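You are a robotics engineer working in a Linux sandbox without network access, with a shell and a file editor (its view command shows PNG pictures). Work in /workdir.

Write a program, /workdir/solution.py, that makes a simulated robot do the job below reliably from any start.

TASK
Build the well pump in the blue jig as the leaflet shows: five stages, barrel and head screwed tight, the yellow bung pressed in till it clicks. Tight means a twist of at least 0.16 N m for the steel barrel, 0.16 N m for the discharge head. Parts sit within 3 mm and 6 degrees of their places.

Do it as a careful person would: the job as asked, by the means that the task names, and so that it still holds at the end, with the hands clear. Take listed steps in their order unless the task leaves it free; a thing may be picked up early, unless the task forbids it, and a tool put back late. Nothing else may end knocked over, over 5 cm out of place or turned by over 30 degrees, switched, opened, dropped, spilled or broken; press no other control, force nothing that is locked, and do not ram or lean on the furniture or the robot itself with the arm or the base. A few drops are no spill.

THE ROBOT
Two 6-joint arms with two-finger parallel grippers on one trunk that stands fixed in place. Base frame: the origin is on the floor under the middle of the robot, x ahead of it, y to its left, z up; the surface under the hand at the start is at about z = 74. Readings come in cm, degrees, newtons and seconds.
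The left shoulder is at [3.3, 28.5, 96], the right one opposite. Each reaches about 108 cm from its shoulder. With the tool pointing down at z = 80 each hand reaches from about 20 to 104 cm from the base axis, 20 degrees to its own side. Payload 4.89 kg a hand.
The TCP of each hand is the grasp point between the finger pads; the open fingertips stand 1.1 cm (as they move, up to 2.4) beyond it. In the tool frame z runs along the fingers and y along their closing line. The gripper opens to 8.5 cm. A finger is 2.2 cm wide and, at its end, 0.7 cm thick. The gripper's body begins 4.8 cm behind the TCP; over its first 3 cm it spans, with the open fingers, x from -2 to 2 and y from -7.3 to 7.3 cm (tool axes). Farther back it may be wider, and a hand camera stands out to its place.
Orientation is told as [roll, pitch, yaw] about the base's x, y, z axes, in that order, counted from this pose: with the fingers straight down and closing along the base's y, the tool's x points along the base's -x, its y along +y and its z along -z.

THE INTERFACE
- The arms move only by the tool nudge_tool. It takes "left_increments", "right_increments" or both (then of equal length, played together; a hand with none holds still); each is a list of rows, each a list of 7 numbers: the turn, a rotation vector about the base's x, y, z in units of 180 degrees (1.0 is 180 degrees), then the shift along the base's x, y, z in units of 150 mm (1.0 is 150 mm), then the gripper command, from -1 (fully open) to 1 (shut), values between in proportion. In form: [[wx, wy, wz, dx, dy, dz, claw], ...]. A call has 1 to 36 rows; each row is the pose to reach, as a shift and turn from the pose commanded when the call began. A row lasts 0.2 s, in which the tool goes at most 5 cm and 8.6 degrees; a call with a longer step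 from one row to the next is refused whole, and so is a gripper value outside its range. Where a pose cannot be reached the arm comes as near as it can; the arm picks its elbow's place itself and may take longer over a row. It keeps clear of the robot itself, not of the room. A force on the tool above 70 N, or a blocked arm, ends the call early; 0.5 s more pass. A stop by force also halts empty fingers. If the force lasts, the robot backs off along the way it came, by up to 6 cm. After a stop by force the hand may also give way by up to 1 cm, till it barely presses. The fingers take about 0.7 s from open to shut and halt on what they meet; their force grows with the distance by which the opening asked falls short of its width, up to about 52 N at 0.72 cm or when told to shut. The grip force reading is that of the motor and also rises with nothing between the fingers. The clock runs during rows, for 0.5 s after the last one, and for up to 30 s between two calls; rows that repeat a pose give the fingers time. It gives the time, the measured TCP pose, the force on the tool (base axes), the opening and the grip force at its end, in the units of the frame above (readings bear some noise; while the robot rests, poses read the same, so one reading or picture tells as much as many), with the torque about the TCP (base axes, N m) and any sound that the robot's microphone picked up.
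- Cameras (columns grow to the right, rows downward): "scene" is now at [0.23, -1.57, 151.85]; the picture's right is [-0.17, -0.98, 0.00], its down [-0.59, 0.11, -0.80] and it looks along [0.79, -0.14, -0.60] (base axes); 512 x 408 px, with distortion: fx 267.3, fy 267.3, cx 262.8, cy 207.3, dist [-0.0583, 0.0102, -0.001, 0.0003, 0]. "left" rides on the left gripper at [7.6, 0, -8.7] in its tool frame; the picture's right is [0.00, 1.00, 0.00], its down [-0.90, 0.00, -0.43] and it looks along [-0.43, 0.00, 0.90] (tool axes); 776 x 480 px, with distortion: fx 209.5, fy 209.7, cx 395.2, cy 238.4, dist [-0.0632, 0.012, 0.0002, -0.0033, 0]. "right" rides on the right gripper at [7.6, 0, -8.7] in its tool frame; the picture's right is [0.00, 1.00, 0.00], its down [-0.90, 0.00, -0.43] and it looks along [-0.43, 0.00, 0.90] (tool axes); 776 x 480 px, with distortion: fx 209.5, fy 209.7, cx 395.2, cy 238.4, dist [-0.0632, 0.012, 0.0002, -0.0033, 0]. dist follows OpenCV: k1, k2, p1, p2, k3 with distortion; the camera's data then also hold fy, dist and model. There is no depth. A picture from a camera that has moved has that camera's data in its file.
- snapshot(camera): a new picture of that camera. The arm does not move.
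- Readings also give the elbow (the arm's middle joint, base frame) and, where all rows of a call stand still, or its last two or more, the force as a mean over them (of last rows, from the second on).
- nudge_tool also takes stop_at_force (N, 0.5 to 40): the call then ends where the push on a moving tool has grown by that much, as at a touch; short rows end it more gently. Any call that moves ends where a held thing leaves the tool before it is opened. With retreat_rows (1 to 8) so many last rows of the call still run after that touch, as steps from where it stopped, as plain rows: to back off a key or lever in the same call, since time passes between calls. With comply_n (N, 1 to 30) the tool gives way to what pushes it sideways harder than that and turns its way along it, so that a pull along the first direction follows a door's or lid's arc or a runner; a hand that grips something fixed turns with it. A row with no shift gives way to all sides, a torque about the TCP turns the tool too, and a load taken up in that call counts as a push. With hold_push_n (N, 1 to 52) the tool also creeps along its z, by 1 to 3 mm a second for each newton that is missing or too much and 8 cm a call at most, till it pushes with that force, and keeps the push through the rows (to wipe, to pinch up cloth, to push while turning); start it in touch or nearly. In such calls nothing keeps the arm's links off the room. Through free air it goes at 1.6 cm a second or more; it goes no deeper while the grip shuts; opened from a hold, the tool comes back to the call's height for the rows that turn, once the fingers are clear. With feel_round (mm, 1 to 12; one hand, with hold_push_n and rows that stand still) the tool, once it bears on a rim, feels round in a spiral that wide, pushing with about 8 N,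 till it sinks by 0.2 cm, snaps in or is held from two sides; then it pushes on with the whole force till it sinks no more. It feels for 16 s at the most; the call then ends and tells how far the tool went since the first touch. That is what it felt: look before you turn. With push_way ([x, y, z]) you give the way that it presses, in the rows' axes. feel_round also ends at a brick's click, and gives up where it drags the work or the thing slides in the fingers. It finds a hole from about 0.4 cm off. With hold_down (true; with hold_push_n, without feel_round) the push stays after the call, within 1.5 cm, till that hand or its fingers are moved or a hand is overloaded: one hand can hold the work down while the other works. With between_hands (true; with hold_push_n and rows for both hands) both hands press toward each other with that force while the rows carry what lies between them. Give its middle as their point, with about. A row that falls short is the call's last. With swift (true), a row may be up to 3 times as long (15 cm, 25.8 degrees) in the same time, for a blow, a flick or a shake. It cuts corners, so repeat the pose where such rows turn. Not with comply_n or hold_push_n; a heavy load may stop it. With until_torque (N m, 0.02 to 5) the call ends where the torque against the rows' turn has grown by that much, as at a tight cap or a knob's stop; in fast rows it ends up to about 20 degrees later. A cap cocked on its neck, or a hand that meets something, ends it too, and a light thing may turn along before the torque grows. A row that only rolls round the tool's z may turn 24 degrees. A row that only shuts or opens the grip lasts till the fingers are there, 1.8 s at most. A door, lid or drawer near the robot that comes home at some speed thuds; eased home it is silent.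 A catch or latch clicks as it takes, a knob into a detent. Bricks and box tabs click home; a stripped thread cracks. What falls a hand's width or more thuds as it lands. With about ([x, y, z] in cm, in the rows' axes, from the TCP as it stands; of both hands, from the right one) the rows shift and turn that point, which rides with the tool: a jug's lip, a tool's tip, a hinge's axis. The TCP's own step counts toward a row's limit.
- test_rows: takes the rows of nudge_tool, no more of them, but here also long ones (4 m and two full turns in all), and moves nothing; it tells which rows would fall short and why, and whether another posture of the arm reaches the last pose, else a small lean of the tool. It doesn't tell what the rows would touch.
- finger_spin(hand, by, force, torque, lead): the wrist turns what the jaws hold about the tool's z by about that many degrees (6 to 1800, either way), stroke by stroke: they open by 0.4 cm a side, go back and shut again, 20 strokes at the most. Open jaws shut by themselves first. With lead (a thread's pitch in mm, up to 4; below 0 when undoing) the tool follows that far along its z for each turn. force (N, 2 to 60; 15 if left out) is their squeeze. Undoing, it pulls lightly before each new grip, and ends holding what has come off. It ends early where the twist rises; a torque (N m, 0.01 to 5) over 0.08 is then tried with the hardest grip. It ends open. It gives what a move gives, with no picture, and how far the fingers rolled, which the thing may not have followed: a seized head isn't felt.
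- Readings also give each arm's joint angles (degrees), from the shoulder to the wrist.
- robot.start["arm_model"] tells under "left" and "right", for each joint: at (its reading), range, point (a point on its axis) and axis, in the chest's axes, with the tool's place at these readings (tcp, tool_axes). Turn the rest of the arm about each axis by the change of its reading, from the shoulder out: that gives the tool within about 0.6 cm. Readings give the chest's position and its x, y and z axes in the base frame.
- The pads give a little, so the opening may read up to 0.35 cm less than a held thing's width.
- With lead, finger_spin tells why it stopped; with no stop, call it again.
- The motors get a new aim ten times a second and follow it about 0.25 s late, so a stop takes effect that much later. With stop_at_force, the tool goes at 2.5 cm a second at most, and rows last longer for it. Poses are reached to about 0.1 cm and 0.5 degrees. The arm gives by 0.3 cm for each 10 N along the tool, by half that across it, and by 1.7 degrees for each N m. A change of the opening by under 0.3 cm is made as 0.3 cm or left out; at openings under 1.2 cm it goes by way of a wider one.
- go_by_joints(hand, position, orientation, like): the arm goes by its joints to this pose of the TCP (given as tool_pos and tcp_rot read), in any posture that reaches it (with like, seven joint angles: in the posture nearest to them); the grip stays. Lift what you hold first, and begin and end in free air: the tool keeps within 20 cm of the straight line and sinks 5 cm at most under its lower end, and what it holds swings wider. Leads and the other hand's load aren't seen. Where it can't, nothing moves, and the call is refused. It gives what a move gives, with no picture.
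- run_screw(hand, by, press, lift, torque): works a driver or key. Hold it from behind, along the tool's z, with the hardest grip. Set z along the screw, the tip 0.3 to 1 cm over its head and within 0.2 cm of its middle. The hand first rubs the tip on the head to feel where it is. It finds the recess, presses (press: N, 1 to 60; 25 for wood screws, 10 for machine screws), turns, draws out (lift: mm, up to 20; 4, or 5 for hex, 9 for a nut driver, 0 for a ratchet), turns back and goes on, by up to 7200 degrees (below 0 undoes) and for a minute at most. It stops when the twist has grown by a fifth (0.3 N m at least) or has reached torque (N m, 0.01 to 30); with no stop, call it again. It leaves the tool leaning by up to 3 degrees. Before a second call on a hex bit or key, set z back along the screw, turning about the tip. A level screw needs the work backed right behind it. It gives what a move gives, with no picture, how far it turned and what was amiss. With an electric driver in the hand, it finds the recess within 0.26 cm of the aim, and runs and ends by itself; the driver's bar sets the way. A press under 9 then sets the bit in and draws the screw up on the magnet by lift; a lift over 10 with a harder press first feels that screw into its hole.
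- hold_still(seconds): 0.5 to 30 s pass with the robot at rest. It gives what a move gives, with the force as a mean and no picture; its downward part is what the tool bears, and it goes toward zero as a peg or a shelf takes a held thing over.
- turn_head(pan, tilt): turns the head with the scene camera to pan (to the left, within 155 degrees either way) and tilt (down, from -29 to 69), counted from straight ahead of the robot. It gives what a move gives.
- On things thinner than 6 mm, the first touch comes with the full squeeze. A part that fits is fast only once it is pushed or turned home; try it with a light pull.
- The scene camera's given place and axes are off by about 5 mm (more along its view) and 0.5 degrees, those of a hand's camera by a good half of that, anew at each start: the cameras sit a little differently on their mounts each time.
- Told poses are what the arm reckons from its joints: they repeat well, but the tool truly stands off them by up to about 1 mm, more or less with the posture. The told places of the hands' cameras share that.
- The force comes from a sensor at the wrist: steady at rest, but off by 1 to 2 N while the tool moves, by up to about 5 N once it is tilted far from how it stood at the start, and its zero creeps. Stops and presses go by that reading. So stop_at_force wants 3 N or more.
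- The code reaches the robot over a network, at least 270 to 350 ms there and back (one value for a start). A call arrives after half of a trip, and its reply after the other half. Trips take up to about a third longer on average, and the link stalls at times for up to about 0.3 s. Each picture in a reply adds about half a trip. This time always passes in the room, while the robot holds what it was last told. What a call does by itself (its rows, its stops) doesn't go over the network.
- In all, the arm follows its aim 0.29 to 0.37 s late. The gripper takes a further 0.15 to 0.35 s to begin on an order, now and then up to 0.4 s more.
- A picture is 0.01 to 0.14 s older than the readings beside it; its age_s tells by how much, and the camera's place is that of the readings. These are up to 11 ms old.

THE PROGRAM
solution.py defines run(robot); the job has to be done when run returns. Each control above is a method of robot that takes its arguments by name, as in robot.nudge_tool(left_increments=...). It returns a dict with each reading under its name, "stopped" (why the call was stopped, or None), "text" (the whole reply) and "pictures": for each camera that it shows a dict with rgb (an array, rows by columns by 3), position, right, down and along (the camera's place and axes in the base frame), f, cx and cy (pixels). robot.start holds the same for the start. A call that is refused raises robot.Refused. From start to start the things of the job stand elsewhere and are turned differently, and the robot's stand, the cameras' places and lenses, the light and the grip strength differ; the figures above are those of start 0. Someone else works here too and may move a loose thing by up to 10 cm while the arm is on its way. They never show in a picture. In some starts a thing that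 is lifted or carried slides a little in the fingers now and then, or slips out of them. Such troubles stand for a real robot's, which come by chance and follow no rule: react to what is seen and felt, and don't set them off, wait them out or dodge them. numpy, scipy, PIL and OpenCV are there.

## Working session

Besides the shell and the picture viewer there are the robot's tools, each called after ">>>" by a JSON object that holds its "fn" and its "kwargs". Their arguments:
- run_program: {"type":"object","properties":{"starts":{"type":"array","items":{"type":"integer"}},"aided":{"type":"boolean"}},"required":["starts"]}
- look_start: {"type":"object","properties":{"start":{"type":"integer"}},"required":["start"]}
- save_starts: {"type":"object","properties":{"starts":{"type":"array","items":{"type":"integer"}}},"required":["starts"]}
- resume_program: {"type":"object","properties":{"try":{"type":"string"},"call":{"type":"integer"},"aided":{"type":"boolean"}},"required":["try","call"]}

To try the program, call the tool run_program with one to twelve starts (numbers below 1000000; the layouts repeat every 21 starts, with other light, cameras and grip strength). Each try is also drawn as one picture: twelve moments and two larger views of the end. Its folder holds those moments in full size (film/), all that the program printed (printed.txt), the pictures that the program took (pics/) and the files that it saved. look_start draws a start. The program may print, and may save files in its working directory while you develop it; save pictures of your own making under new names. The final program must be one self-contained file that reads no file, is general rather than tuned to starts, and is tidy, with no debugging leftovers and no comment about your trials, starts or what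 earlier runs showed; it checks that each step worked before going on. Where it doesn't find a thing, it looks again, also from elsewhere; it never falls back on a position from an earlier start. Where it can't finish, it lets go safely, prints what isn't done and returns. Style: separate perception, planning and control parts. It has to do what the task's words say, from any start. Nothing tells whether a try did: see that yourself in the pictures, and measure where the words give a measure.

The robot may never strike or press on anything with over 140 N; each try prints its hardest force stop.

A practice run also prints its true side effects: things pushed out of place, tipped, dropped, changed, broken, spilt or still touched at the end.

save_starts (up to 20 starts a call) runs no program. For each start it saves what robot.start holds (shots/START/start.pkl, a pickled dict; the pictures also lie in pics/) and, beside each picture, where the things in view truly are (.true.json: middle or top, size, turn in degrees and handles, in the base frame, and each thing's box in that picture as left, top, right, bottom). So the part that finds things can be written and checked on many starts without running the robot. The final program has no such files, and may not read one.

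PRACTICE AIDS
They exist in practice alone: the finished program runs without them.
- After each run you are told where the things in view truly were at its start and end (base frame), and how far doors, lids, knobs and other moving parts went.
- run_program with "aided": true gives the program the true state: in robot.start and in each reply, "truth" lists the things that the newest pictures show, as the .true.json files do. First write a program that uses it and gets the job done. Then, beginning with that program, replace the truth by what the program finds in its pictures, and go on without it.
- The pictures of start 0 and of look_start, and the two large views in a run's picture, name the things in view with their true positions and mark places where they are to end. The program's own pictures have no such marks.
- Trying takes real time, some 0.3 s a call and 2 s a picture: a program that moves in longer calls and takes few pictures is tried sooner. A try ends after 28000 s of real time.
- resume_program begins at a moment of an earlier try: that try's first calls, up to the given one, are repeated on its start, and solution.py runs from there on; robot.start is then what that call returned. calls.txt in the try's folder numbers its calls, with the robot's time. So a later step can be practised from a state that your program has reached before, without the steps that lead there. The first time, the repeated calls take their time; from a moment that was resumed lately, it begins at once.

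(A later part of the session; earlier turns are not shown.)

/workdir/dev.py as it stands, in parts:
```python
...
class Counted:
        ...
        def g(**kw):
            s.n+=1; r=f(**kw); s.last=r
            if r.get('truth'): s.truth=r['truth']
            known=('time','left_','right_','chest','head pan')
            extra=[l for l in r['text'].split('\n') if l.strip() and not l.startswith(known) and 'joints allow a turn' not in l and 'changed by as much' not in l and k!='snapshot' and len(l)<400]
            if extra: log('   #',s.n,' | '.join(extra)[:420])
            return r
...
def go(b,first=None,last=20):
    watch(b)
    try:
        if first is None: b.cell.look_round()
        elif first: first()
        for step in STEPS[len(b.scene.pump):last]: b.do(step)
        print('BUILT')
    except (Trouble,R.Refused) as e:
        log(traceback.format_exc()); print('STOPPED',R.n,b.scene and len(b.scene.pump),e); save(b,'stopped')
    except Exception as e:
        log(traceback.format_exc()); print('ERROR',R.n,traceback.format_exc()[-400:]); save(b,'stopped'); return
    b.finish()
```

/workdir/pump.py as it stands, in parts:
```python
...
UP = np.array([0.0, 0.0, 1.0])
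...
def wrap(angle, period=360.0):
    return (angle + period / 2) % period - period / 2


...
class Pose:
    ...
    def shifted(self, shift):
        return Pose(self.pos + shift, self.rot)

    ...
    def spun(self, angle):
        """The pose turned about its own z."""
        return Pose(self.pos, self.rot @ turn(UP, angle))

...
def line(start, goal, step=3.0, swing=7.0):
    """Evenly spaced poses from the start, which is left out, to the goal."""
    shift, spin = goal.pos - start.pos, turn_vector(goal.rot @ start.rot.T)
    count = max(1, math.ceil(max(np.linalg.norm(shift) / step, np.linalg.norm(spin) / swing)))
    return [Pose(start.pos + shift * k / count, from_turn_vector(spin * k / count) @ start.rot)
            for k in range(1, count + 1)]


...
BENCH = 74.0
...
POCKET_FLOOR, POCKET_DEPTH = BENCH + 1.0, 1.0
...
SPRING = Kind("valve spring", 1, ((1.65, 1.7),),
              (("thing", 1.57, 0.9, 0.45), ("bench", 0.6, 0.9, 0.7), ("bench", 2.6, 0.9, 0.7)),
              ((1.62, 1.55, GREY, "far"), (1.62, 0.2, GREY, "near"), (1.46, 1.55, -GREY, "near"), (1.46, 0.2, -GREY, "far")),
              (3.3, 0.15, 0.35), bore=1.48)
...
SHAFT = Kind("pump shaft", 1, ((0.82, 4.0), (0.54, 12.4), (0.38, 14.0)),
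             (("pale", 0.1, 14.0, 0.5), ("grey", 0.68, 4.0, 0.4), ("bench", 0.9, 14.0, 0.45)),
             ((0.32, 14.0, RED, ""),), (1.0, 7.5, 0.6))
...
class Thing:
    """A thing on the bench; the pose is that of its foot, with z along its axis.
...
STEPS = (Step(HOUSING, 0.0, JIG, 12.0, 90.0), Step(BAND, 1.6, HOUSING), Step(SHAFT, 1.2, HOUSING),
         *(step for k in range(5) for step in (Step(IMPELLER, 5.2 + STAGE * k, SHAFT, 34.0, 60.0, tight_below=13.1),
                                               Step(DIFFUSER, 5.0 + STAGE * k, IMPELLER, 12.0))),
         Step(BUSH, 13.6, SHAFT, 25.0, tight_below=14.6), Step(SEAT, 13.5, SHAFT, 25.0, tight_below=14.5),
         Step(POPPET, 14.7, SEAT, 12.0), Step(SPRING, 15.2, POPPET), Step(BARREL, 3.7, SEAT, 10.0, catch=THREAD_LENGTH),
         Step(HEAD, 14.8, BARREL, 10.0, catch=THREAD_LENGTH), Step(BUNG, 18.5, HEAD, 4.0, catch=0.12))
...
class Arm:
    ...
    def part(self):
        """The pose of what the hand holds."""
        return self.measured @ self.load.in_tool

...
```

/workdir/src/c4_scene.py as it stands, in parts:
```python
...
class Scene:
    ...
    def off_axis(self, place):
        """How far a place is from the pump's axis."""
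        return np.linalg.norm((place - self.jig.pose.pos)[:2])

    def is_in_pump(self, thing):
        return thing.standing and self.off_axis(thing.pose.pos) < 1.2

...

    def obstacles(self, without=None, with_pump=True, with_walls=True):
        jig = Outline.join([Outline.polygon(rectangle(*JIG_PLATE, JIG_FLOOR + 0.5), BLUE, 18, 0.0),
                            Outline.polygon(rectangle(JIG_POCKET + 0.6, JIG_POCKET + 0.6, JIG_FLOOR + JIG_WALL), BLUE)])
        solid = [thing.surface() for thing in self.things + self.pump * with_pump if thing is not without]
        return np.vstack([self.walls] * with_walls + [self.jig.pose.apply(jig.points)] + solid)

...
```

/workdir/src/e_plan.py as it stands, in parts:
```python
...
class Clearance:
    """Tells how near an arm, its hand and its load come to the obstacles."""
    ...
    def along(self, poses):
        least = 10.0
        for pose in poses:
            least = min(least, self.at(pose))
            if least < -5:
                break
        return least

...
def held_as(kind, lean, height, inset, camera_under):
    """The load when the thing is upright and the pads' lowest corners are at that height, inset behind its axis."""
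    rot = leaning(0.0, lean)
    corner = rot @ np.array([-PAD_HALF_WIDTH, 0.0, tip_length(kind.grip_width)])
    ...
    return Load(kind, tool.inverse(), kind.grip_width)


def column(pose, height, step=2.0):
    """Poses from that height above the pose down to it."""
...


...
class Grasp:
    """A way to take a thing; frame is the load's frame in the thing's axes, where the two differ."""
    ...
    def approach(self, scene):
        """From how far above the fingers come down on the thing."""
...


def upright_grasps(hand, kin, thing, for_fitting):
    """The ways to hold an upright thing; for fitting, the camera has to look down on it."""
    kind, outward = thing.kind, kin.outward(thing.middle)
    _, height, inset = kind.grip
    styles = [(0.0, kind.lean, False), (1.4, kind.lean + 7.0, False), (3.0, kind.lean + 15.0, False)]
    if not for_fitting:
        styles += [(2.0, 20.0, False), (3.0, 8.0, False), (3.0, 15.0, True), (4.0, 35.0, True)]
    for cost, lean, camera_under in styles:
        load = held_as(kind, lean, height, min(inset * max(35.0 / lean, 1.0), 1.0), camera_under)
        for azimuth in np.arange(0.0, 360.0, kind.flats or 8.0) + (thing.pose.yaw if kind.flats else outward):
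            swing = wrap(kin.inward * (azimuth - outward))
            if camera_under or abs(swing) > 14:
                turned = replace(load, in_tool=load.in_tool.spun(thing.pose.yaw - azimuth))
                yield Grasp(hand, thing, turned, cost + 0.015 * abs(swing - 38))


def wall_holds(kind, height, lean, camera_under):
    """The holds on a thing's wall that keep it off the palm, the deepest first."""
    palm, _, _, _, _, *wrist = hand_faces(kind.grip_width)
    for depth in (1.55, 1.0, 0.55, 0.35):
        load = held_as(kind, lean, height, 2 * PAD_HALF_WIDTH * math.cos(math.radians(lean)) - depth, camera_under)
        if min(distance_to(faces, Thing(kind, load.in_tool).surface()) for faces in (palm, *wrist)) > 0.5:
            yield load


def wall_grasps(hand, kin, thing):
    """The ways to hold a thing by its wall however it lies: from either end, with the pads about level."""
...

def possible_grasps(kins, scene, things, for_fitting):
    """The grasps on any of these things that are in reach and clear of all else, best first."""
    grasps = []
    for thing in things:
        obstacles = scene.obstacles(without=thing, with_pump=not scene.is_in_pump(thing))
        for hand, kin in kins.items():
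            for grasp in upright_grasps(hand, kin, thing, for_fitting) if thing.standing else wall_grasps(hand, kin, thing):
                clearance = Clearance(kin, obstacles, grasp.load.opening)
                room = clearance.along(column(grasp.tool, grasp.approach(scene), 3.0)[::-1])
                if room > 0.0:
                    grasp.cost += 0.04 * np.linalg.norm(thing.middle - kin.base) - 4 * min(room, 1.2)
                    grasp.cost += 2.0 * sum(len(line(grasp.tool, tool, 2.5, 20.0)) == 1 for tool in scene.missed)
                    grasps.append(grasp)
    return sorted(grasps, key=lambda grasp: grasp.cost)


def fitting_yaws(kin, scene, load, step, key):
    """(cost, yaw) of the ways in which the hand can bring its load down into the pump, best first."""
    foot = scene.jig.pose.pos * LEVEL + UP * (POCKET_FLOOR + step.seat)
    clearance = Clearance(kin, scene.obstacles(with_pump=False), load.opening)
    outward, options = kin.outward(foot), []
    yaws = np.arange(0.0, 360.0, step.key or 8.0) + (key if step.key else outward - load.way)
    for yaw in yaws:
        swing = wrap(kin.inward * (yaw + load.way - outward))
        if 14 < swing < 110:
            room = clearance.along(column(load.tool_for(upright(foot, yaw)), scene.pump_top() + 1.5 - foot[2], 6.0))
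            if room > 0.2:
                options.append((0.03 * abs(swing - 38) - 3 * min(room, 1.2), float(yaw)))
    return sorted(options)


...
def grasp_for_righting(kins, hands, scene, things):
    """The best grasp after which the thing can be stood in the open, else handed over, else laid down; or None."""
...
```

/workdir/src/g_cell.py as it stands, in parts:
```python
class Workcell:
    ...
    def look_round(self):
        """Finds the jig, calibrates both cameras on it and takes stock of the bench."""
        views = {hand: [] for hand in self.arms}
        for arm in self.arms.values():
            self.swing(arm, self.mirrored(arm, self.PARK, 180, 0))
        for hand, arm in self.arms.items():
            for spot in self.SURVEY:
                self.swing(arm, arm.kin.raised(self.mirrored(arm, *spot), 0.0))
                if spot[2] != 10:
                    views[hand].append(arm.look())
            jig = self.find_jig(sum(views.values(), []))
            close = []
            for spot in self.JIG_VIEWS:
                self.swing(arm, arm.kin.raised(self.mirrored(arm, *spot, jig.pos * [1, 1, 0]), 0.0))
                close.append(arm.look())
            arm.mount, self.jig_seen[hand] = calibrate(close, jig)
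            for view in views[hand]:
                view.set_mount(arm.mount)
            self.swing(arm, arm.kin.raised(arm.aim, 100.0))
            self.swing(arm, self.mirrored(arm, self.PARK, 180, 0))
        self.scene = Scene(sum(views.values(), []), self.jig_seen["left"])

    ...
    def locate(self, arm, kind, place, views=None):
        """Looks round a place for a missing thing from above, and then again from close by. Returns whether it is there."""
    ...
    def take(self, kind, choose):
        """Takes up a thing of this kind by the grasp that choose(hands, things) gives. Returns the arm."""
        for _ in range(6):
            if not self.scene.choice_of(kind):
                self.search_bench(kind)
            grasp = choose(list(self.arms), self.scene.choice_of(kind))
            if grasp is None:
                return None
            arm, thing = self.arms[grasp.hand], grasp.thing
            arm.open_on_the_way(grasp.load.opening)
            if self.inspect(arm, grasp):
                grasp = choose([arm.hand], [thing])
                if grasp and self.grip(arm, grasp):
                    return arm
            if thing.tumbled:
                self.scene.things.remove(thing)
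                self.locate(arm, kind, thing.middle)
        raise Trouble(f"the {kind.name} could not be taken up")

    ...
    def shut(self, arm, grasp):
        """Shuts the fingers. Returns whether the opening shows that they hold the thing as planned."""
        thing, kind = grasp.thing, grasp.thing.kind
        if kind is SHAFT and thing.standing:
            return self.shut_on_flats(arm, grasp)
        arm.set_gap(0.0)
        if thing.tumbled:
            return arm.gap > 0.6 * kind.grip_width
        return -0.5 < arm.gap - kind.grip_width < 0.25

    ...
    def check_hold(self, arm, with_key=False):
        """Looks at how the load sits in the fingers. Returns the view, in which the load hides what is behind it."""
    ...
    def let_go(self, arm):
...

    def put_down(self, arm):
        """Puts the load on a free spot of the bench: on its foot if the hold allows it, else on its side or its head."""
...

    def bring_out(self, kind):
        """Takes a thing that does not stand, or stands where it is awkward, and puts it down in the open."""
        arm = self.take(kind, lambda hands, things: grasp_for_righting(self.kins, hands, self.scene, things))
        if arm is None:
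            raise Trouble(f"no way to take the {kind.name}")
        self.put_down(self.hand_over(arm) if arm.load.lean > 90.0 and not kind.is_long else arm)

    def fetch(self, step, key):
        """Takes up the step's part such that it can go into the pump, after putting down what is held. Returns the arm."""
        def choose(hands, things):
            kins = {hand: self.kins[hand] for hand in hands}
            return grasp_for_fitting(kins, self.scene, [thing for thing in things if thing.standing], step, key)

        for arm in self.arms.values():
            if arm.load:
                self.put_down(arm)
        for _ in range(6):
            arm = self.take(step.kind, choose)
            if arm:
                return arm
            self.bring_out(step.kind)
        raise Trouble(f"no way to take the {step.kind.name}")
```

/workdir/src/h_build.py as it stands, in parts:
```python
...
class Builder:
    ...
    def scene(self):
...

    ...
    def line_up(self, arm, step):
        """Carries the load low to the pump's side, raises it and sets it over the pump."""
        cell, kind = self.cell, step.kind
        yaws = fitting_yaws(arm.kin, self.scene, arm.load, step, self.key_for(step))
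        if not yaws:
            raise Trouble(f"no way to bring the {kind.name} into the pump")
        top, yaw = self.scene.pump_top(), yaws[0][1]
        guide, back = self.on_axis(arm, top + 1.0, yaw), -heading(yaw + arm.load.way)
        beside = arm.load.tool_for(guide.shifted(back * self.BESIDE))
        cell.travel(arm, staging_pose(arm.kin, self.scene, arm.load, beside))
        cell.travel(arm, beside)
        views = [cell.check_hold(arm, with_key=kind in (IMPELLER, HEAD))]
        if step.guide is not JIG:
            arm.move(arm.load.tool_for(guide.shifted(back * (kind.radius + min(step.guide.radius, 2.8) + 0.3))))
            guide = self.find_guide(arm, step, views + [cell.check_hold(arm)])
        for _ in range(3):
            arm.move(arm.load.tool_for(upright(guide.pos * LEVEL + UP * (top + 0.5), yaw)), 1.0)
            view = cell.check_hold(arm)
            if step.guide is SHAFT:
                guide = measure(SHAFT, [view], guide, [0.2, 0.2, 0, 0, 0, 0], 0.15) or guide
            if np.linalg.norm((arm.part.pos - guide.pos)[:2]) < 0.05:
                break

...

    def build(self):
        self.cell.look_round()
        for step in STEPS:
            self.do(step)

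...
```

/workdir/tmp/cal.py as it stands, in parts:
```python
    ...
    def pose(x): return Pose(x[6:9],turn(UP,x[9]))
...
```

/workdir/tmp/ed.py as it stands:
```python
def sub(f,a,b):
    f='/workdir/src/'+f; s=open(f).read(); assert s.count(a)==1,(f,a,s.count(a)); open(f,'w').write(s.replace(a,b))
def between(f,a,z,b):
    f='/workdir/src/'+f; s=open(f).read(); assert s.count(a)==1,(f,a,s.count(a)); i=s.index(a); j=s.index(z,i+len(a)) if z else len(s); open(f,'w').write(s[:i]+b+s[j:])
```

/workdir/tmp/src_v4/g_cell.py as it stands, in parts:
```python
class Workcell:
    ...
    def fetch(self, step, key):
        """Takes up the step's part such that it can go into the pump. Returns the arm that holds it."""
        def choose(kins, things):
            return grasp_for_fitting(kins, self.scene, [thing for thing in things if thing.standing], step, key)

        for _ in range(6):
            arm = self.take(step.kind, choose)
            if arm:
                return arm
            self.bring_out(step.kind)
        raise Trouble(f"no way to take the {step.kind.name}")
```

View /workdir/tmp/a.png

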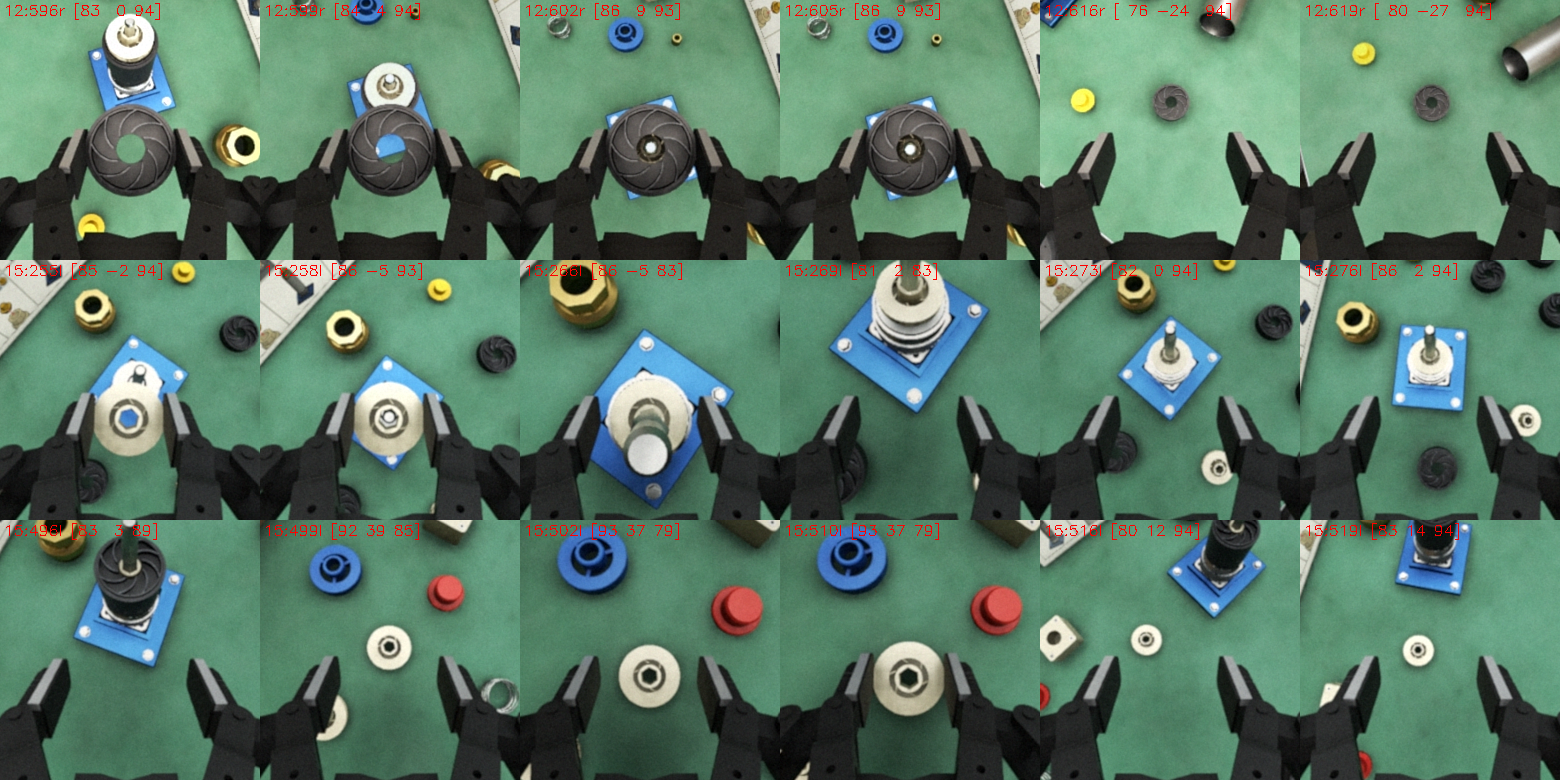

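```bash
cd /workdir; cat > tmp/ed1.py <<'E'
import sys; sys.path.insert(0,'/workdir/tmp')
from ed import *
sub('c4_scene.py','''    def obstacles(self''','''    def foreseen(self, count):
        """The scene as it will be when that many steps are done."""
        later, used_up = copy.copy(self), {step.kind for step in STEPS} - {step.kind for step in STEPS[count:]}
        later.things = [thing for thing in self.things if thing.kind not in used_up]
        later.pump = [Thing(step.kind, self.jig.pose.shifted(UP * (POCKET_FLOOR - BENCH + step.seat))) for step in STEPS[:count]]
        return later

    def obstacles(self''')
between('e_plan.py','def upright_grasps(','def wall_holds(','''def upright_grasps(hand, kin, thing, for_fitting):
    """The ways to hold an upright thing; for fitting, the camera has to look down on it and the pads to lie on its flats."""
    kind, outward = thing.kind, kin.outward(thing.middle)
    _, height, inset = kind.grip
    styles = [(0.0, kind.lean, False), (1.4, kind.lean + 7.0, False), (3.0, kind.lean + 15.0, False)]
    if not for_fitting:
        styles += [(2.0, 20.0, False), (3.0, 8.0, False), (3.0, 15.0, True), (4.0, 35.0, True)]
    pitch = (kind.flats if for_fitting else kind.flats / 5) or 8.0
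    for cost, lean, camera_under in styles:
        load = held_as(kind, lean, height, min(inset * max(35.0 / lean, 1.0), 1.0), camera_under)
        for azimuth in np.arange(0.0, 360.0, pitch) + (thing.pose.yaw if kind.flats else outward):
            swing = wrap(kin.inward * (azimuth - outward))
            skew = abs(wrap(azimuth - thing.pose.yaw, kind.flats)) if kind.flats else 0.0
            if camera_under or abs(swing) > 14:
                turned = replace(load, in_tool=load.in_tool.spun(thing.pose.yaw - azimuth), width=load.width + 0.02 * skew)
                yield Grasp(hand, thing, turned, cost + 0.015 * abs(swing - 38) + 0.1 * skew)


''')
between('e_plan.py','def possible_grasps(','def fitting_yaws(','''def clear_grasps(kins, scene, thing, for_fitting, least=0.0):
    """Yields the grasps on a thing that are in reach and have at least that much room."""
    obstacles = scene.obstacles(without=thing, with_pump=not scene.is_in_pump(thing))
    for hand, kin in kins.items():
        for grasp in upright_grasps(hand, kin, thing, for_fitting) if thing.standing else wall_grasps(hand, kin, thing):
            room = Clearance(kin, obstacles, grasp.load.opening).along(column(grasp.tool, grasp.approach(scene), 3.0)[::-1])
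            if room > least:
                grasp.cost += 0.04 * np.linalg.norm(thing.middle - kin.base) - 4 * min(room, 1.2)
                grasp.cost += 2.0 * sum(len(line(grasp.tool, tool, 2.5, 20.0)) == 1 for tool in scene.missed)
                yield grasp


def possible_grasps(kins, scene, things, for_fitting):
    """The clear grasps on any of these things, best first."""
    return sorted((grasp for thing in things for grasp in clear_grasps(kins, scene, thing, for_fitting)), key=lambda g: g.cost)


def shut_in(kins, scene):
    """The things near the jig that can be taken now, but hardly when the pump has grown to the last step of their kind."""
    last = {step.kind: count for count, step in enumerate(STEPS)}
    return [thing for thing in scene.things if last.get(thing.kind, 0) > len(scene.pump) and scene.off_axis(thing.middle) < 15.0
            and not any(clear_grasps(kins, scene.foreseen(last[thing.kind]), thing, False, 0.5))
            and any(clear_grasps(kins, scene, thing, False, 0.5))]


''')
sub('g_cell.py','''        return -0.5 < arm.gap - kind.grip_width < 0.25''','''        return kind.grip_width - 0.5 < arm.gap < grasp.load.width + 0.25''')
sub('g_cell.py','''        """Takes up a thing of this kind by the grasp that choose(hands, things) gives. Returns the arm."""
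''','''        """Puts down what is held, and takes up a thing of this kind by the grasp that choose(hands, things) gives.

        Returns the arm, or None if there is no grasp.
        """
        for arm in self.arms.values():
            if arm.load:
                self.put_down(arm)
''')
between('g_cell.py','    def bring_out(','        if arm is None:','''    def bring_out(self, kind, only=None):
        """Takes a thing of this kind that does not stand, or stands where it is awkward, and puts it down in the open."""
        def choose(hands, things):
            return grasp_for_righting(self.kins, hands, self.scene, [thing for thing in things if only in (None, thing)])

        arm = self.take(kind, choose)
''')
sub('g_cell.py','''such that it can go into the pump, after putting down what is held. Returns''','''such that it can go into the pump. Returns''')
sub('g_cell.py','''        for arm in self.arms.values():
            if arm.load:
                self.put_down(arm)
        for _ in range(6):
            arm = self.take(step.kind''','''        for _ in range(6):
            arm = self.take(step.kind''')
sub('h_build.py','''    def build(self):
        self.cell.look_round()
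        for step in STEPS:
''','''    def make_way(self):
        """Brings into the open, while they can still be reached, the parts that the growing pump would shut in."""
        for thing in shut_in(self.cell.kins, self.scene):
            try:
                self.cell.bring_out(thing.kind, thing)
            except Dropped as drop:
                place, kind = drop.arm.part.pos, drop.arm.load.kind
                self.cell.let_go(drop.arm)
                self.cell.locate(drop.arm, kind, place)
            except Trouble as trouble:
                print(f"While making way: {trouble}.")

    def build(self):
        self.cell.look_round()
        for step in STEPS:
            self.make_way()
''')
sub('h_build.py','''            view = cell.check_hold(arm)
            if step.guide is SHAFT:''','''            if kind is SPRING:  # over the poppet, its wire cannot be told from the poppet's edges
                break
            view = cell.check_hold(arm)
            if step.guide is SHAFT:''')
E
python3 tmp/ed1.py; ./build.sh; sed -i 's/for step in STEPS\[len(b.scene.pump):last\]: b.do(step)/for step in STEPS[len(b.scene.pump):last]: b.make_way(); b.do(step)/' dev.py
grep -h -B1 "left the tool" runs/0{19,20,21,23,25}_*/log.txt | grep -v "^--" | cut -c1-150 | head -5; for f in runs/0*/log.txt; do grep -A1 "left the tool" $f | grep -v "left the tool\|^--" | sed "s#^#${f:5:12} #" | cut -c1-120; done | head -60
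```

```text
433 t814 r put_down/travel/go n2 part [ 80.5  -18.61  82.42] az 42 off [0.01 0.01 0.  ] F [-1.1  0.5  0.4] T [-0.17 -0.07 -0.12] gap 5.53 45.4 
   # 434 stopped in row 21 (right hand): the held thing left the tool; the commanded pose is now the measured one
933 t1738 l take/grip/shut/set_gap n1 tcp [77.72  1.83 76.97] az 28 off [-0.1   0.07 -0.03] F [-2.9  2.5  1.2] T [-0.02 -0.06  0.19] gap 1.08 45.6 
   # 935 stopped in row 5 (left hand): the held thing left the tool; the commanded pose is now the measured one
99 t180 r take/grip/move n4 part [ 66.59 -31.26  79.46] az -152 off [-0.04 -0.02 -0.04] F [ 0.7 -2.1 -4.1] T [ 0.22  0.16 -0.16] gap 5.98 55.7 
020_start44/ 434 t819 r put_down/travel/go n23 part [ 74.48 -36.91  82.21] az 44 off [ 1.2   1.78 -0.3 ] F [-1.9  1.   1
020_start44/ 935 t1741 l take/grip/move n6 part [84.84  5.4  77.91] az 27 off [ 0.04 -0.1  -1.14] F [-1.8 -0.3  0.2] T [
020_start46/ 100 t182 r put_down/travel/go n5 part [ 66.7  -31.23  92.44] az -151 off [ 0.06  0.03 -1.98] F [ 0.9 -2.  -
020_start46/ 242 t432 r take/grip/move n4 part [ 97.51 -22.69  77.57] az -51 off [ 0.09 -0.2   0.12] F [ 1.2 -5.1  7.7] 
020_start46/ 243 t433 r put_down/travel/go n3 part [ 97.45 -22.55  83.33] az -51 off [-0.04  0.12 -1.65] F [ 1.5 -2.2  0
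020_start49/ 657 t1260 l take/grip/shut/set_gap n1 tcp [76.51  6.45 77.26] az -155 off [0.08 0.02 0.13] F [-1.8 -1.6  3.
020_start50/ 417 t765 l let_slip n5 tcp [80.02 37.52 86.01] az -45 off [-0.03  0.07 -0.01] F [ 1.4 -0.2  0.7] T [ 0.09  
020_start51/ 495 t878 r take/grip/move n4 part [ 87.14 -21.29  76.53] az 71 off [ 0.04 -0.07  0.03] F [1.1 1.9 3.7] T [-
021_start63/ 349 t644 l travel/go/follow2 n22 part [100.46  25.97  79.93] az -43 off [18.13 21.66  0.73] F [-0.8  0.6 -1
021_start63/ 660 t1170 l travel/go/follow2 n4 part [82.67  4.4  91.47] az -70 off [ 0.01  0.01 -0.03] F [ 0.4 -0.5 -0.4]
021_start63/ 1005 t1913 r travel/go/follow2 n22 part [ 88.15 -34.87  77.03] az 47 off [  6.21 -20.7   -1.07] F [ 1.9 -0.
021_start64/ 640 t1108 l travel/go/follow2 n20 part [84.53 15.91 77.96] az -62 off [ 2.77  1.89 -0.54] F [ 2.6  2.2 -1.2
021_start68/ 172 t315 r travel/go/follow2 n12 part [ 85.03 -17.47  79.63] az 71 off [5.28 7.16 2.71] F [ 2.1 -2.7 -1. ] 
021_start68/ 243 t438 r grip/move/follow2 n4 part [ 80.13 -24.02  76.51] az 54 off [0.01 0.01 0.01] F [ 0.5 -1.8 -1.7] T
021_start72/ 223 t379 l travel/go/follow2/let_slip n1 tcp [86.98 15.93 87.95] az -53 off [0.03 0.02 0.05] F [-1.   1.4  
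022_start86/ 156 t328 l put_down/travel/go n37 part [ 70.43 -13.75  77.25] az -81 off [0.24 0.28 0.23] F [ 1.8 -1.3 -0.4
022_start86/ 196 t416 l put_down/travel/go n39 part [71.72 -5.72 81.11] az -72 off [ 1.26 11.19  1.24] F [ 2.4 -1.5 -0.7
```

```bash
cd /workdir; ls; wc -l src/* pump.py solution.py; python3 tmp/lint.py pump.py
```

```text
__pycache__
build.sh
data
dev.py
geo.py
kin.py
kinds_pickle.py
mkdev.sh
pics
pump.py
runs
shots
solution.py
src
start0
tmp
   139 src/a_base.py
   256 src/b_shapes.py
   169 src/c1_view.py
    99 src/c2_detect.py
   186 src/c3_fit.py
   140 src/c3b_shadow.py
   202 src/c4_scene.py
    92 src/d_kin.py
   385 src/e_plan.py
   101 src/f_arm.py
   295 src/g_cell.py
   298 src/h_build.py
  2384 pump.py
  2345 solution.py
  7091 total
unused local half_width slab
unused local section slab
unused local bulk rests
undefined self top
unused local name genexpr
unused local at residuals
unused local at residuals
unused local name shows_colour
unused local ring shows_colour
unused local cells layer
unused local foot _walls
unused local slope _walls
unused local place review
unused local kind choice_of
unused local used_up foreseen
unused local without obstacles
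unused local near at
unused local pose column
unused local kins shut_in
unused local last shut_in
unused local robot __init__
unused []
long lines 0 lines 2384
```

```bash
cd /workdir; cat src/e_plan.py
```

```text
ARM_RADIUS = 7.0
CARRYING_HEIGHT = 3.0
MOST_LEAN = 68.0
HANDOVER_GAP = 6.0
OTHER_HAND = {"left": "right", "right": "left"}


@dataclass
class Load:
    """A thing in the fingers, with its pose in tool axes, measured or only guessed, and its width between the pads.

    sag: how much lower it may hang than that pose says.
    """
    kind: Kind
    in_tool: Pose
    width: float
    measured: bool = True
    sag: float = 0.0

    @property
    def way(self):
        """The azimuth toward which the fingers point, in the thing's own axes."""
        return azimuth_of(self.in_tool.rot[2])

    @property
    def lean(self):
        """How far the fingers lean from upright when the thing stands on its foot."""
        return 180.0 - self.in_tool.tilt

    @property
    def opening(self):
        """The gap at which the fingers come to the thing and leave it."""
        return min(self.width + (2.5 if self.kind.is_long else 1.5), 8.5)

    def flipped(self):
        """The same hold, with the thing's other end counted as its foot."""
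        return replace(self, in_tool=self.in_tool @ self.kind.flip)

    def tool_for(self, pose):
        return pose @ self.in_tool.inverse()

    def solid(self):
        solid = Thing(self.kind, self.in_tool).solid()
        return np.vstack([solid, solid - self.in_tool.axis * self.sag]) if self.sag else solid


@lru_cache(maxsize=None)
def hand_faces(gap):
    return [ConvexHull(solid).equations for solid in gripper_solids(gap) + WRIST_SOLIDS]


def distance_to(faces, points):
    """About how near the points come to a convex solid."""
    return np.max(points @ faces[:, :3].T + faces[:, 3], 1).min(initial=10.0)


class Clearance:
    """Tells how near an arm, its hand and its load come to the obstacles."""

    def __init__(self, kin, obstacles, gap, load=None):
        self.kin, self.obstacles, self.load = kin, obstacles, load
        self.most_strain = 0.0
        self.faces = hand_faces(round(gap, 1)) + ([ConvexHull(load.solid()).equations] if load else [])
        self.corners = np.vstack(WRIST_SOLIDS + gripper_solids(gap)[::2] + ([load.solid()] if load else []))

    def at(self, pose):
        """The least distance; far below zero where the pose is out of reach."""
        joints = self.kin.solve(pose)
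        if self.kin.strain(joints) > self.most_strain:
            return -10.0
        near = pose.inverse().apply(self.obstacles[np.linalg.norm(self.obstacles - pose.pos, axis=1) < 22])
        room = [distance_to(faces, near) for faces in self.faces]
        links = np.vstack([self.kin.chain(joints)[1], pose.pos - 20 * pose.axis])
        for a, b in zip(links, links[1:]):
            along = np.clip((self.obstacles - a) @ (b - a) / ((b - a) @ (b - a)), 0, 1)
            room.append(np.linalg.norm(self.obstacles - a - along[:, None] * (b - a), axis=1).min() - ARM_RADIUS)
        return min(*room, links[:, 2].min() - ARM_RADIUS - BENCH, pose.apply(self.corners)[:, 2].min() - BENCH)

    def along(self, poses):
        least = 10.0
        for pose in poses:
            least = min(least, self.at(pose))
            if least < -5:
                break
        return least

    def carrying_height(self, pose, needed):
        """The least height of the tool, over the same place, at which it has about the needed room."""
        lowest = pose.shifted(UP * (BENCH + CARRYING_HEIGHT - pose.apply(self.load.solid())[:, 2].min()))
        costs = []
        for rise in np.arange(0.0, 30.0, 0.75):
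            lack = max(needed - self.at(lowest.shifted(UP * rise)), 0.0)
            costs.append((rise + 20.0 * lack, lowest.pos[2] + rise))
            if not lack:
                break
        return min(costs)[1]

    def low_route(self, start, goal, bow):
        """Poses, on a way bowed sideways so far, that keep the load close over the bench and over what stands on it."""
        poses = [start] + self.kin.swing(start, goal, 2.0)
        index, aside = np.arange(len(poses)), cross(UP, unit((goal.pos - start.pos) * LEVEL))
        poses = [pose.shifted(aside * bow * math.sin(math.pi * k / index[-1])) for k, pose in enumerate(poses)]
        needed = np.minimum(2.0, np.minimum(self.at(start) + 0.4 * index, self.at(goal) + 0.4 * index[::-1]) - 0.4)
        heights = np.array([start.pos[2], *map(self.carrying_height, poses[1:-1], needed[1:]), goal.pos[2]])
        ramped = np.max(heights - 1.5 * np.maximum(np.abs(index - index[:, None]) - 1, 0), 1)
        corners = [start, *(pose.shifted(UP * (z - pose.pos[2])) for pose, z in zip(poses, ramped)), goal]
        rows = [row for a, b in zip(corners, corners[1:]) for row in line(a, b, 2.6, 8.1)]
        return rows if self.along(rows) > min(needed.min(), 0.8) else None

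    def lowest_route(self, start, goal):
        """The low route that goes round what is tall rather than over it, or None if none is clear."""
        options = []
        for bow in (0.0, 5.0, -5.0, 10.0, -10.0):
            rows = self.low_route(start, goal, bow)
            if rows:
                options.append((np.mean([row.pos[2] for row in rows]) + 0.25 * abs(bow), rows))
                if options[-1][0] < max(start.pos[2], goal.pos[2]) + 1.5:
                    break
        return min(options, key=lambda option: option[0])[1] if options else None

    def route(self, start, goal):
        """Legs, each a list of poses, from start to goal: up, across and down, as low as is safe."""
        self.most_strain = 1.0 + max(self.kin.strain(self.kin.solve(pose)) for pose in (start, goal))
        low = self.load and np.linalg.norm((goal.pos - start.pos)[:2]) > 1.0 and self.lowest_route(start, goal)
        if low:
            return [low]
        needed = min(2.5, self.at(start) - 0.2, self.at(goal) - 0.2)
        options = []
        for height in (0.0, 83.0, 86.0, 90.0, 95.0, 100.0, 106.0, 112.0):
            up, down = self.kin.raised(start, height), self.kin.raised(goal, height)
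            legs = [line(start, up), self.kin.swing(up, down), line(down, goal)]
            room = min(self.along(legs[0] + legs[2]), self.along(legs[1]) - (1.0 if len(legs[1]) > 3 else 0.0))
            legs = [leg for leg, a, b in zip(legs, (start, None, down), (up, None, goal))
                    if a is None or np.linalg.norm(a.pos - b.pos) > 0.01]
            if room >= needed:
                return legs
            options.append((room, legs))
        room, legs = max(options, key=lambda option: option[0])
        if room < min(needed, 0.0) - 0.5:
            raise Trouble("no free way for the arm")
        return legs


def held_as(kind, lean, height, inset, camera_under):
    """The load when the thing is upright and the pads' lowest corners are at that height, inset behind its axis."""
    rot = leaning(0.0, lean)
    corner = rot @ np.array([-PAD_HALF_WIDTH, 0.0, tip_length(kind.grip_width)])
    tool = Pose(np.array([-inset, 0.0, height]) - corner, rot).spun(180.0 * camera_under)
    return Load(kind, tool.inverse(), kind.grip_width)


def column(pose, height, step=2.0):
    """Poses from that height above the pose down to it."""
    return [pose.shifted(UP * h) for h in np.linspace(height, 0, math.ceil(abs(height) / step) + 1)]


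@dataclass
class Grasp:
    """A way to take a thing; frame is the load's frame in the thing's axes, where the two differ."""
    hand: str
    thing: Thing
    load: Load
    cost: float
    frame: Pose = Pose(np.zeros(3))

    @property
    def tool(self):
        return self.load.tool_for(self.thing.pose @ self.frame)

    @property
    def lowest(self):
        """How low the fingertips come, open or shut."""
        gaps, tool = (self.load.kind.grip_width, self.load.opening), self.tool
        return min(tool.apply(pad)[:, 2].min() for gap in gaps for pad in pads(gap))

    def approach(self, scene):
        """From how far above the fingers come down on the thing."""
        return max(self.thing.top, scene.pump_top() * scene.is_in_pump(self.thing)) + 1.0 - self.lowest


def upright_grasps(hand, kin, thing, for_fitting):
    """The ways to hold an upright thing; for fitting, the camera has to look down on it and the pads to lie on its flats."""
    kind, outward = thing.kind, kin.outward(thing.middle)
    _, height, inset = kind.grip
    styles = [(0.0, kind.lean, False), (1.4, kind.lean + 7.0, False), (3.0, kind.lean + 15.0, False)]
    if not for_fitting:
        styles += [(2.0, 20.0, False), (3.0, 8.0, False), (3.0, 15.0, True), (4.0, 35.0, True)]
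    pitch = (kind.flats if for_fitting else kind.flats / 5) or 8.0
    for cost, lean, camera_under in styles:
        load = held_as(kind, lean, height, min(inset * max(35.0 / lean, 1.0), 1.0), camera_under)
        for azimuth in np.arange(0.0, 360.0, pitch) + (thing.pose.yaw if kind.flats else outward):
            swing = wrap(kin.inward * (azimuth - outward))
            skew = abs(wrap(azimuth - thing.pose.yaw, kind.flats)) if kind.flats else 0.0
            if camera_under or abs(swing) > 14:
                turned = replace(load, in_tool=load.in_tool.spun(thing.pose.yaw - azimuth), width=load.width + 0.02 * skew)
                yield Grasp(hand, thing, turned, cost + 0.015 * abs(swing - 38) + 0.1 * skew)


def wall_holds(kind, height, lean, camera_under):
    """The holds on a thing's wall that keep it off the palm, the deepest first."""
    palm, _, _, _, _, *wrist = hand_faces(kind.grip_width)
    for depth in (1.55, 1.0, 0.55, 0.35):
        load = held_as(kind, lean, height, 2 * PAD_HALF_WIDTH * math.cos(math.radians(lean)) - depth, camera_under)
        if min(distance_to(faces, Thing(kind, load.in_tool).surface()) for faces in (palm, *wrist)) > 0.5:
            yield load


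def wall_grasps(hand, kin, thing):
    """The ways to hold a thing by its wall however it lies: from either end, with the pads about level."""
    kind, floor = thing.kind, thing.pose.apply(thing.kind.rims)[..., 2].min()
    styles = ((0.0, 60.0, False), (0.5, 66.0, False), (0.5, 53.0, False), (1.5, 50.0, True), (1.0, 35.0, False),
              (1.5, 35.0, True), (2.0, 15.0, False))
    ends, offsets = (Pose(np.zeros(3)), kind.flip), (0.0, 3.0, -3.0) if kind.is_long else (0.0,)
    for end, offset, (cost, lean, camera_under) in itertools.product(ends, offsets, styles):
        head_first = end is kind.flip and not thing.either_way
        height = kind.height / 2 - 1.2 + offset if kind.is_long else 0.3 if head_first else kind.grip[1]
        loads = [replace(load.flipped() if head_first else load, width=2 * kind.radius)
                 for load in wall_holds(kind, height, lean, camera_under)]
        for spin in np.arange(-180.0, 180.0, 12.0) + azimuth_of(-(thing.pose @ end).rot[2]):
            frame = end.spun(spin) @ kind.flip if head_first else end.spun(spin)
            roll = abs(math.degrees(math.asin((thing.pose @ frame).rot[2, 1])))
            for load in loads if roll < 25 else ():
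                grasp = Grasp(hand, thing, load, cost + 0.08 * roll + abs(offset), frame)
                slant = 180 - grasp.tool.tilt
                if slant < MOST_LEAN and kin.is_handy(grasp.tool) and grasp.lowest > floor + 0.1:
                    grasp.cost += 0.06 * max(slant - 40, 0)
                    yield grasp
                    break


def clear_grasps(kins, scene, thing, for_fitting, least=0.0):
    """Yields the grasps on a thing that are in reach and have at least that much room."""
    obstacles = scene.obstacles(without=thing, with_pump=not scene.is_in_pump(thing))
    for hand, kin in kins.items():
        for grasp in upright_grasps(hand, kin, thing, for_fitting) if thing.standing else wall_grasps(hand, kin, thing):
            room = Clearance(kin, obstacles, grasp.load.opening).along(column(grasp.tool, grasp.approach(scene), 3.0)[::-1])
            if room > least:
                grasp.cost += 0.04 * np.linalg.norm(thing.middle - kin.base) - 4 * min(room, 1.2)
                grasp.cost += 2.0 * sum(len(line(grasp.tool, tool, 2.5, 20.0)) == 1 for tool in scene.missed)
                yield grasp


def possible_grasps(kins, scene, things, for_fitting):
    """The clear grasps on any of these things, best first."""
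    return sorted((grasp for thing in things for grasp in clear_grasps(kins, scene, thing, for_fitting)), key=lambda g: g.cost)


def shut_in(kins, scene):
    """The things near the jig that can be taken now, but hardly when the pump has grown to the last step of their kind."""
    last = {step.kind: count for count, step in enumerate(STEPS)}
    return [thing for thing in scene.things if last.get(thing.kind, 0) > len(scene.pump) and scene.off_axis(thing.middle) < 15.0
            and not any(clear_grasps(kins, scene.foreseen(last[thing.kind]), thing, False, 0.5))
            and any(clear_grasps(kins, scene, thing, False, 0.5))]


def fitting_yaws(kin, scene, load, step, key):
    """(cost, yaw) of the ways in which the hand can bring its load down into the pump, best first."""
    foot = scene.jig.pose.pos * LEVEL + UP * (POCKET_FLOOR + step.seat)
    clearance = Clearance(kin, scene.obstacles(with_pump=False), load.opening)
    outward, options = kin.outward(foot), []
    yaws = np.arange(0.0, 360.0, step.key or 8.0) + (key if step.key else outward - load.way)
    for yaw in yaws:
        swing = wrap(kin.inward * (yaw + load.way - outward))
        if 14 < swing < 110:
            room = clearance.along(column(load.tool_for(upright(foot, yaw)), scene.pump_top() + 1.5 - foot[2], 6.0))
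            if room > 0.2:
                options.append((0.03 * abs(swing - 38) - 3 * min(room, 1.2), float(yaw)))
    return sorted(options)


def grasp_for_fitting(kins, scene, things, step, key):
    """The best grasp after which the thing can go straight into the pump, or None."""
    options = []
    for grasp in possible_grasps(kins, scene, things, True):
        yaws = fitting_yaws(kins[grasp.hand], scene, grasp.load, step, key)
        if yaws:
            options.append((grasp.cost + yaws[0][0], grasp))
        if len(options) >= (8 if step.key else 3):
            break
    return min(options, key=lambda option: option[0])[1] if options else None


def place_to_put(kin, scene, load, near, tip):
    """A pose on a free spot at which the hand can put its load down, tipped by that angle from standing; or None."""
    if abs(load.lean - tip) > MOST_LEAN:
        return None
    obstacles = scene.obstacles()
    clearance, others = Clearance(kin, obstacles, load.opening), cKDTree(obstacles)
    for spot in scene.free_spots(near)[:90:3]:
        for swing in sorted(np.arange(-170.0, 180.0, 15.0), key=lambda s: abs(s - 40)):
            azimuth = kin.outward(spot) + kin.inward * swing + 180.0 * (load.lean < tip)
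            pose = load.kind.resting(turn(heading(azimuth + 90), tip) @ turn(UP, azimuth - load.way), spot)
            tool, surface = load.tool_for(pose), Thing(load.kind, pose).surface()
            if (kin.is_handy(tool) and min(others.query(surface)[0].min(), scene.room(surface).min()) > 2.0
                    and clearance.along(column(tool, 8.0, 4.0)[::-1]) > 0.8):
                return pose
    return None


def meeting_poses(left, right):
    """Poses of a part in which two tools, given in its axes, face each other over the front of the bench; low ones first."""
    def frame(across, common):
        return np.column_stack([across, common, cross(across, common)])

    own = frame(unit(right.axis - left.axis), unit(right.axis + left.axis))
    for height, ahead, yaw in itertools.product((11.0, 15.0, 20.0), (35.0, 15.0, 55.0, -5.0), (0.0, 20.0, -20.0)):
        rot = turn(UP, yaw) @ frame(heading(90.0), turn([0, 1, 0], -ahead) @ -UP) @ own.T
        yield Pose(np.array([69.0, 0.0, BENCH + height]), rot)


def handover(giver, taker, scene, load):
    """The pose in which an arm offers its load to the other, and the other's hold on it, from its top; or None."""
    kind, obstacles, options = load.kind, scene.obstacles(), []
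    offering = Clearance(giver, obstacles, load.opening)
    hand = load.in_tool.inverse().apply(np.vstack([hand_points(load.width), hand_points(load.opening)]))
    for spin in (90.0, -90.0):
        hold = held_as(kind, 35.0, kind.grip[1] + 0.1, kind.grip[2] - 0.2, False)
        hold = replace(hold, in_tool=hold.in_tool.spun(spin - load.way), measured=False)
        tools = [held.in_tool.inverse() for held in (load, hold)]
        for part in meeting_poses(*tools[::-int(giver.inward)]):
            taking = Clearance(taker, np.vstack([obstacles, part.apply(hand)]), hold.opening)
            if (offering.along((part @ tools[0]).shifted(-part.axis * back) for back in (0.0, HANDOVER_GAP)) > 1.0
                    and taking.along((part @ tools[1]).shifted(part.axis * back) for back in (0.0, 2.0, HANDOVER_GAP)) > 0.4):
                options.append((part, hold))
                break
    return min(options, key=lambda option: option[0].pos[2], default=None)


def grasp_for_righting(kins, hands, scene, things):
    """The best grasp after which the thing can be stood in the open, else handed over, else laid down; or None."""
    def stands(grasp):
        return place_to_put(kins[grasp.hand], scene, grasp.load, grasp.thing.middle, 0.0)

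    def passes(grasp):
        return handover(kins[grasp.hand], kins[OTHER_HAND[grasp.hand]], scene, grasp.load)

    grasps = possible_grasps({hand: kins[hand] for hand in hands}, scene, things, False)
    by_top = [grasp for grasp in grasps if grasp.load.lean < MOST_LEAN]
    by_foot = [grasp for grasp in grasps if grasp.load.lean > 90.0 and not grasp.load.kind.is_long]
    return next(itertools.chain(filter(stands, by_top[:12]), filter(passes, by_foot[:6]), grasps), None)


def viewpoint(clearance, place, swing, back):
    """A clear pose with the fingertips about that far back from a place, swung inward from the line to the shoulder."""
    kin, options = clearance.kin, []
    for higher, farther, turned in itertools.product((0, 4, 8, 14), (0, 4), (0, 15, -15, 30, -30)):
        azimuth = kin.outward(place) + kin.inward * max(swing + turned, 16)
        pose = kin.raised(Pose(place + UP * higher - heading(azimuth) * (back + farther), leaning(azimuth, 35.0)), 0.0)
        options.append((clearance.at(pose), pose))
        if options[-1][0] > 2.0:
            break
    return max(options, key=lambda option: option[0])[1]


def viewing_poses(kin, scene, grasp):
    """Poses from which to look at a thing before taking it; the housing's foot shows only from the sides."""
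    thing, clearance = grasp.thing, Clearance(kin, scene.obstacles(), grasp.load.opening)
    top = thing.middle * LEVEL + UP * thing.top
    wished = np.clip(wrap(kin.inward * (azimuth_of(grasp.tool.axis) - kin.outward(top))), 18, 80)
    if thing.kind is HOUSING:
        return [viewpoint(clearance, top + UP * 5.0, swing, 8.0) for swing in (wished + (45 if wished < 40 else -30), wished)]
    return [viewpoint(clearance, top + UP * (4.5 if top[2] > BENCH + 10 else 9.0), wished, 3.0)]


def staging_pose(kin, scene, load, pose):
    """The lowest clear pose under this one, from which the hand can rise straight to it."""
    clearance = Clearance(kin, scene.obstacles(), load.width, load)
    for lower in column(pose, -25.0, 1.0)[::-1]:
        if clearance.at(lower) < 2.3:
            break
        pose = lower
    return pose


def turning_range(kin, scene, tool, axis, gap):
    """The least and the greatest angle by which the tool can go round an upright axis."""
    clearance = Clearance(kin, scene.obstacles(with_pump=False), gap)

    def farthest(way, most):
        angles = np.arange(2.0, most, 2.0) * way
        clear = itertools.takewhile(lambda a: clearance.at(tool.turned(turn(UP, a), axis)) > 0.5, angles)
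        return max(clear, key=abs, default=0.0)

    first = farthest(-kin.inward, 94.0)
    return sorted((first, farthest(kin.inward, 94.0 - abs(first))))
```

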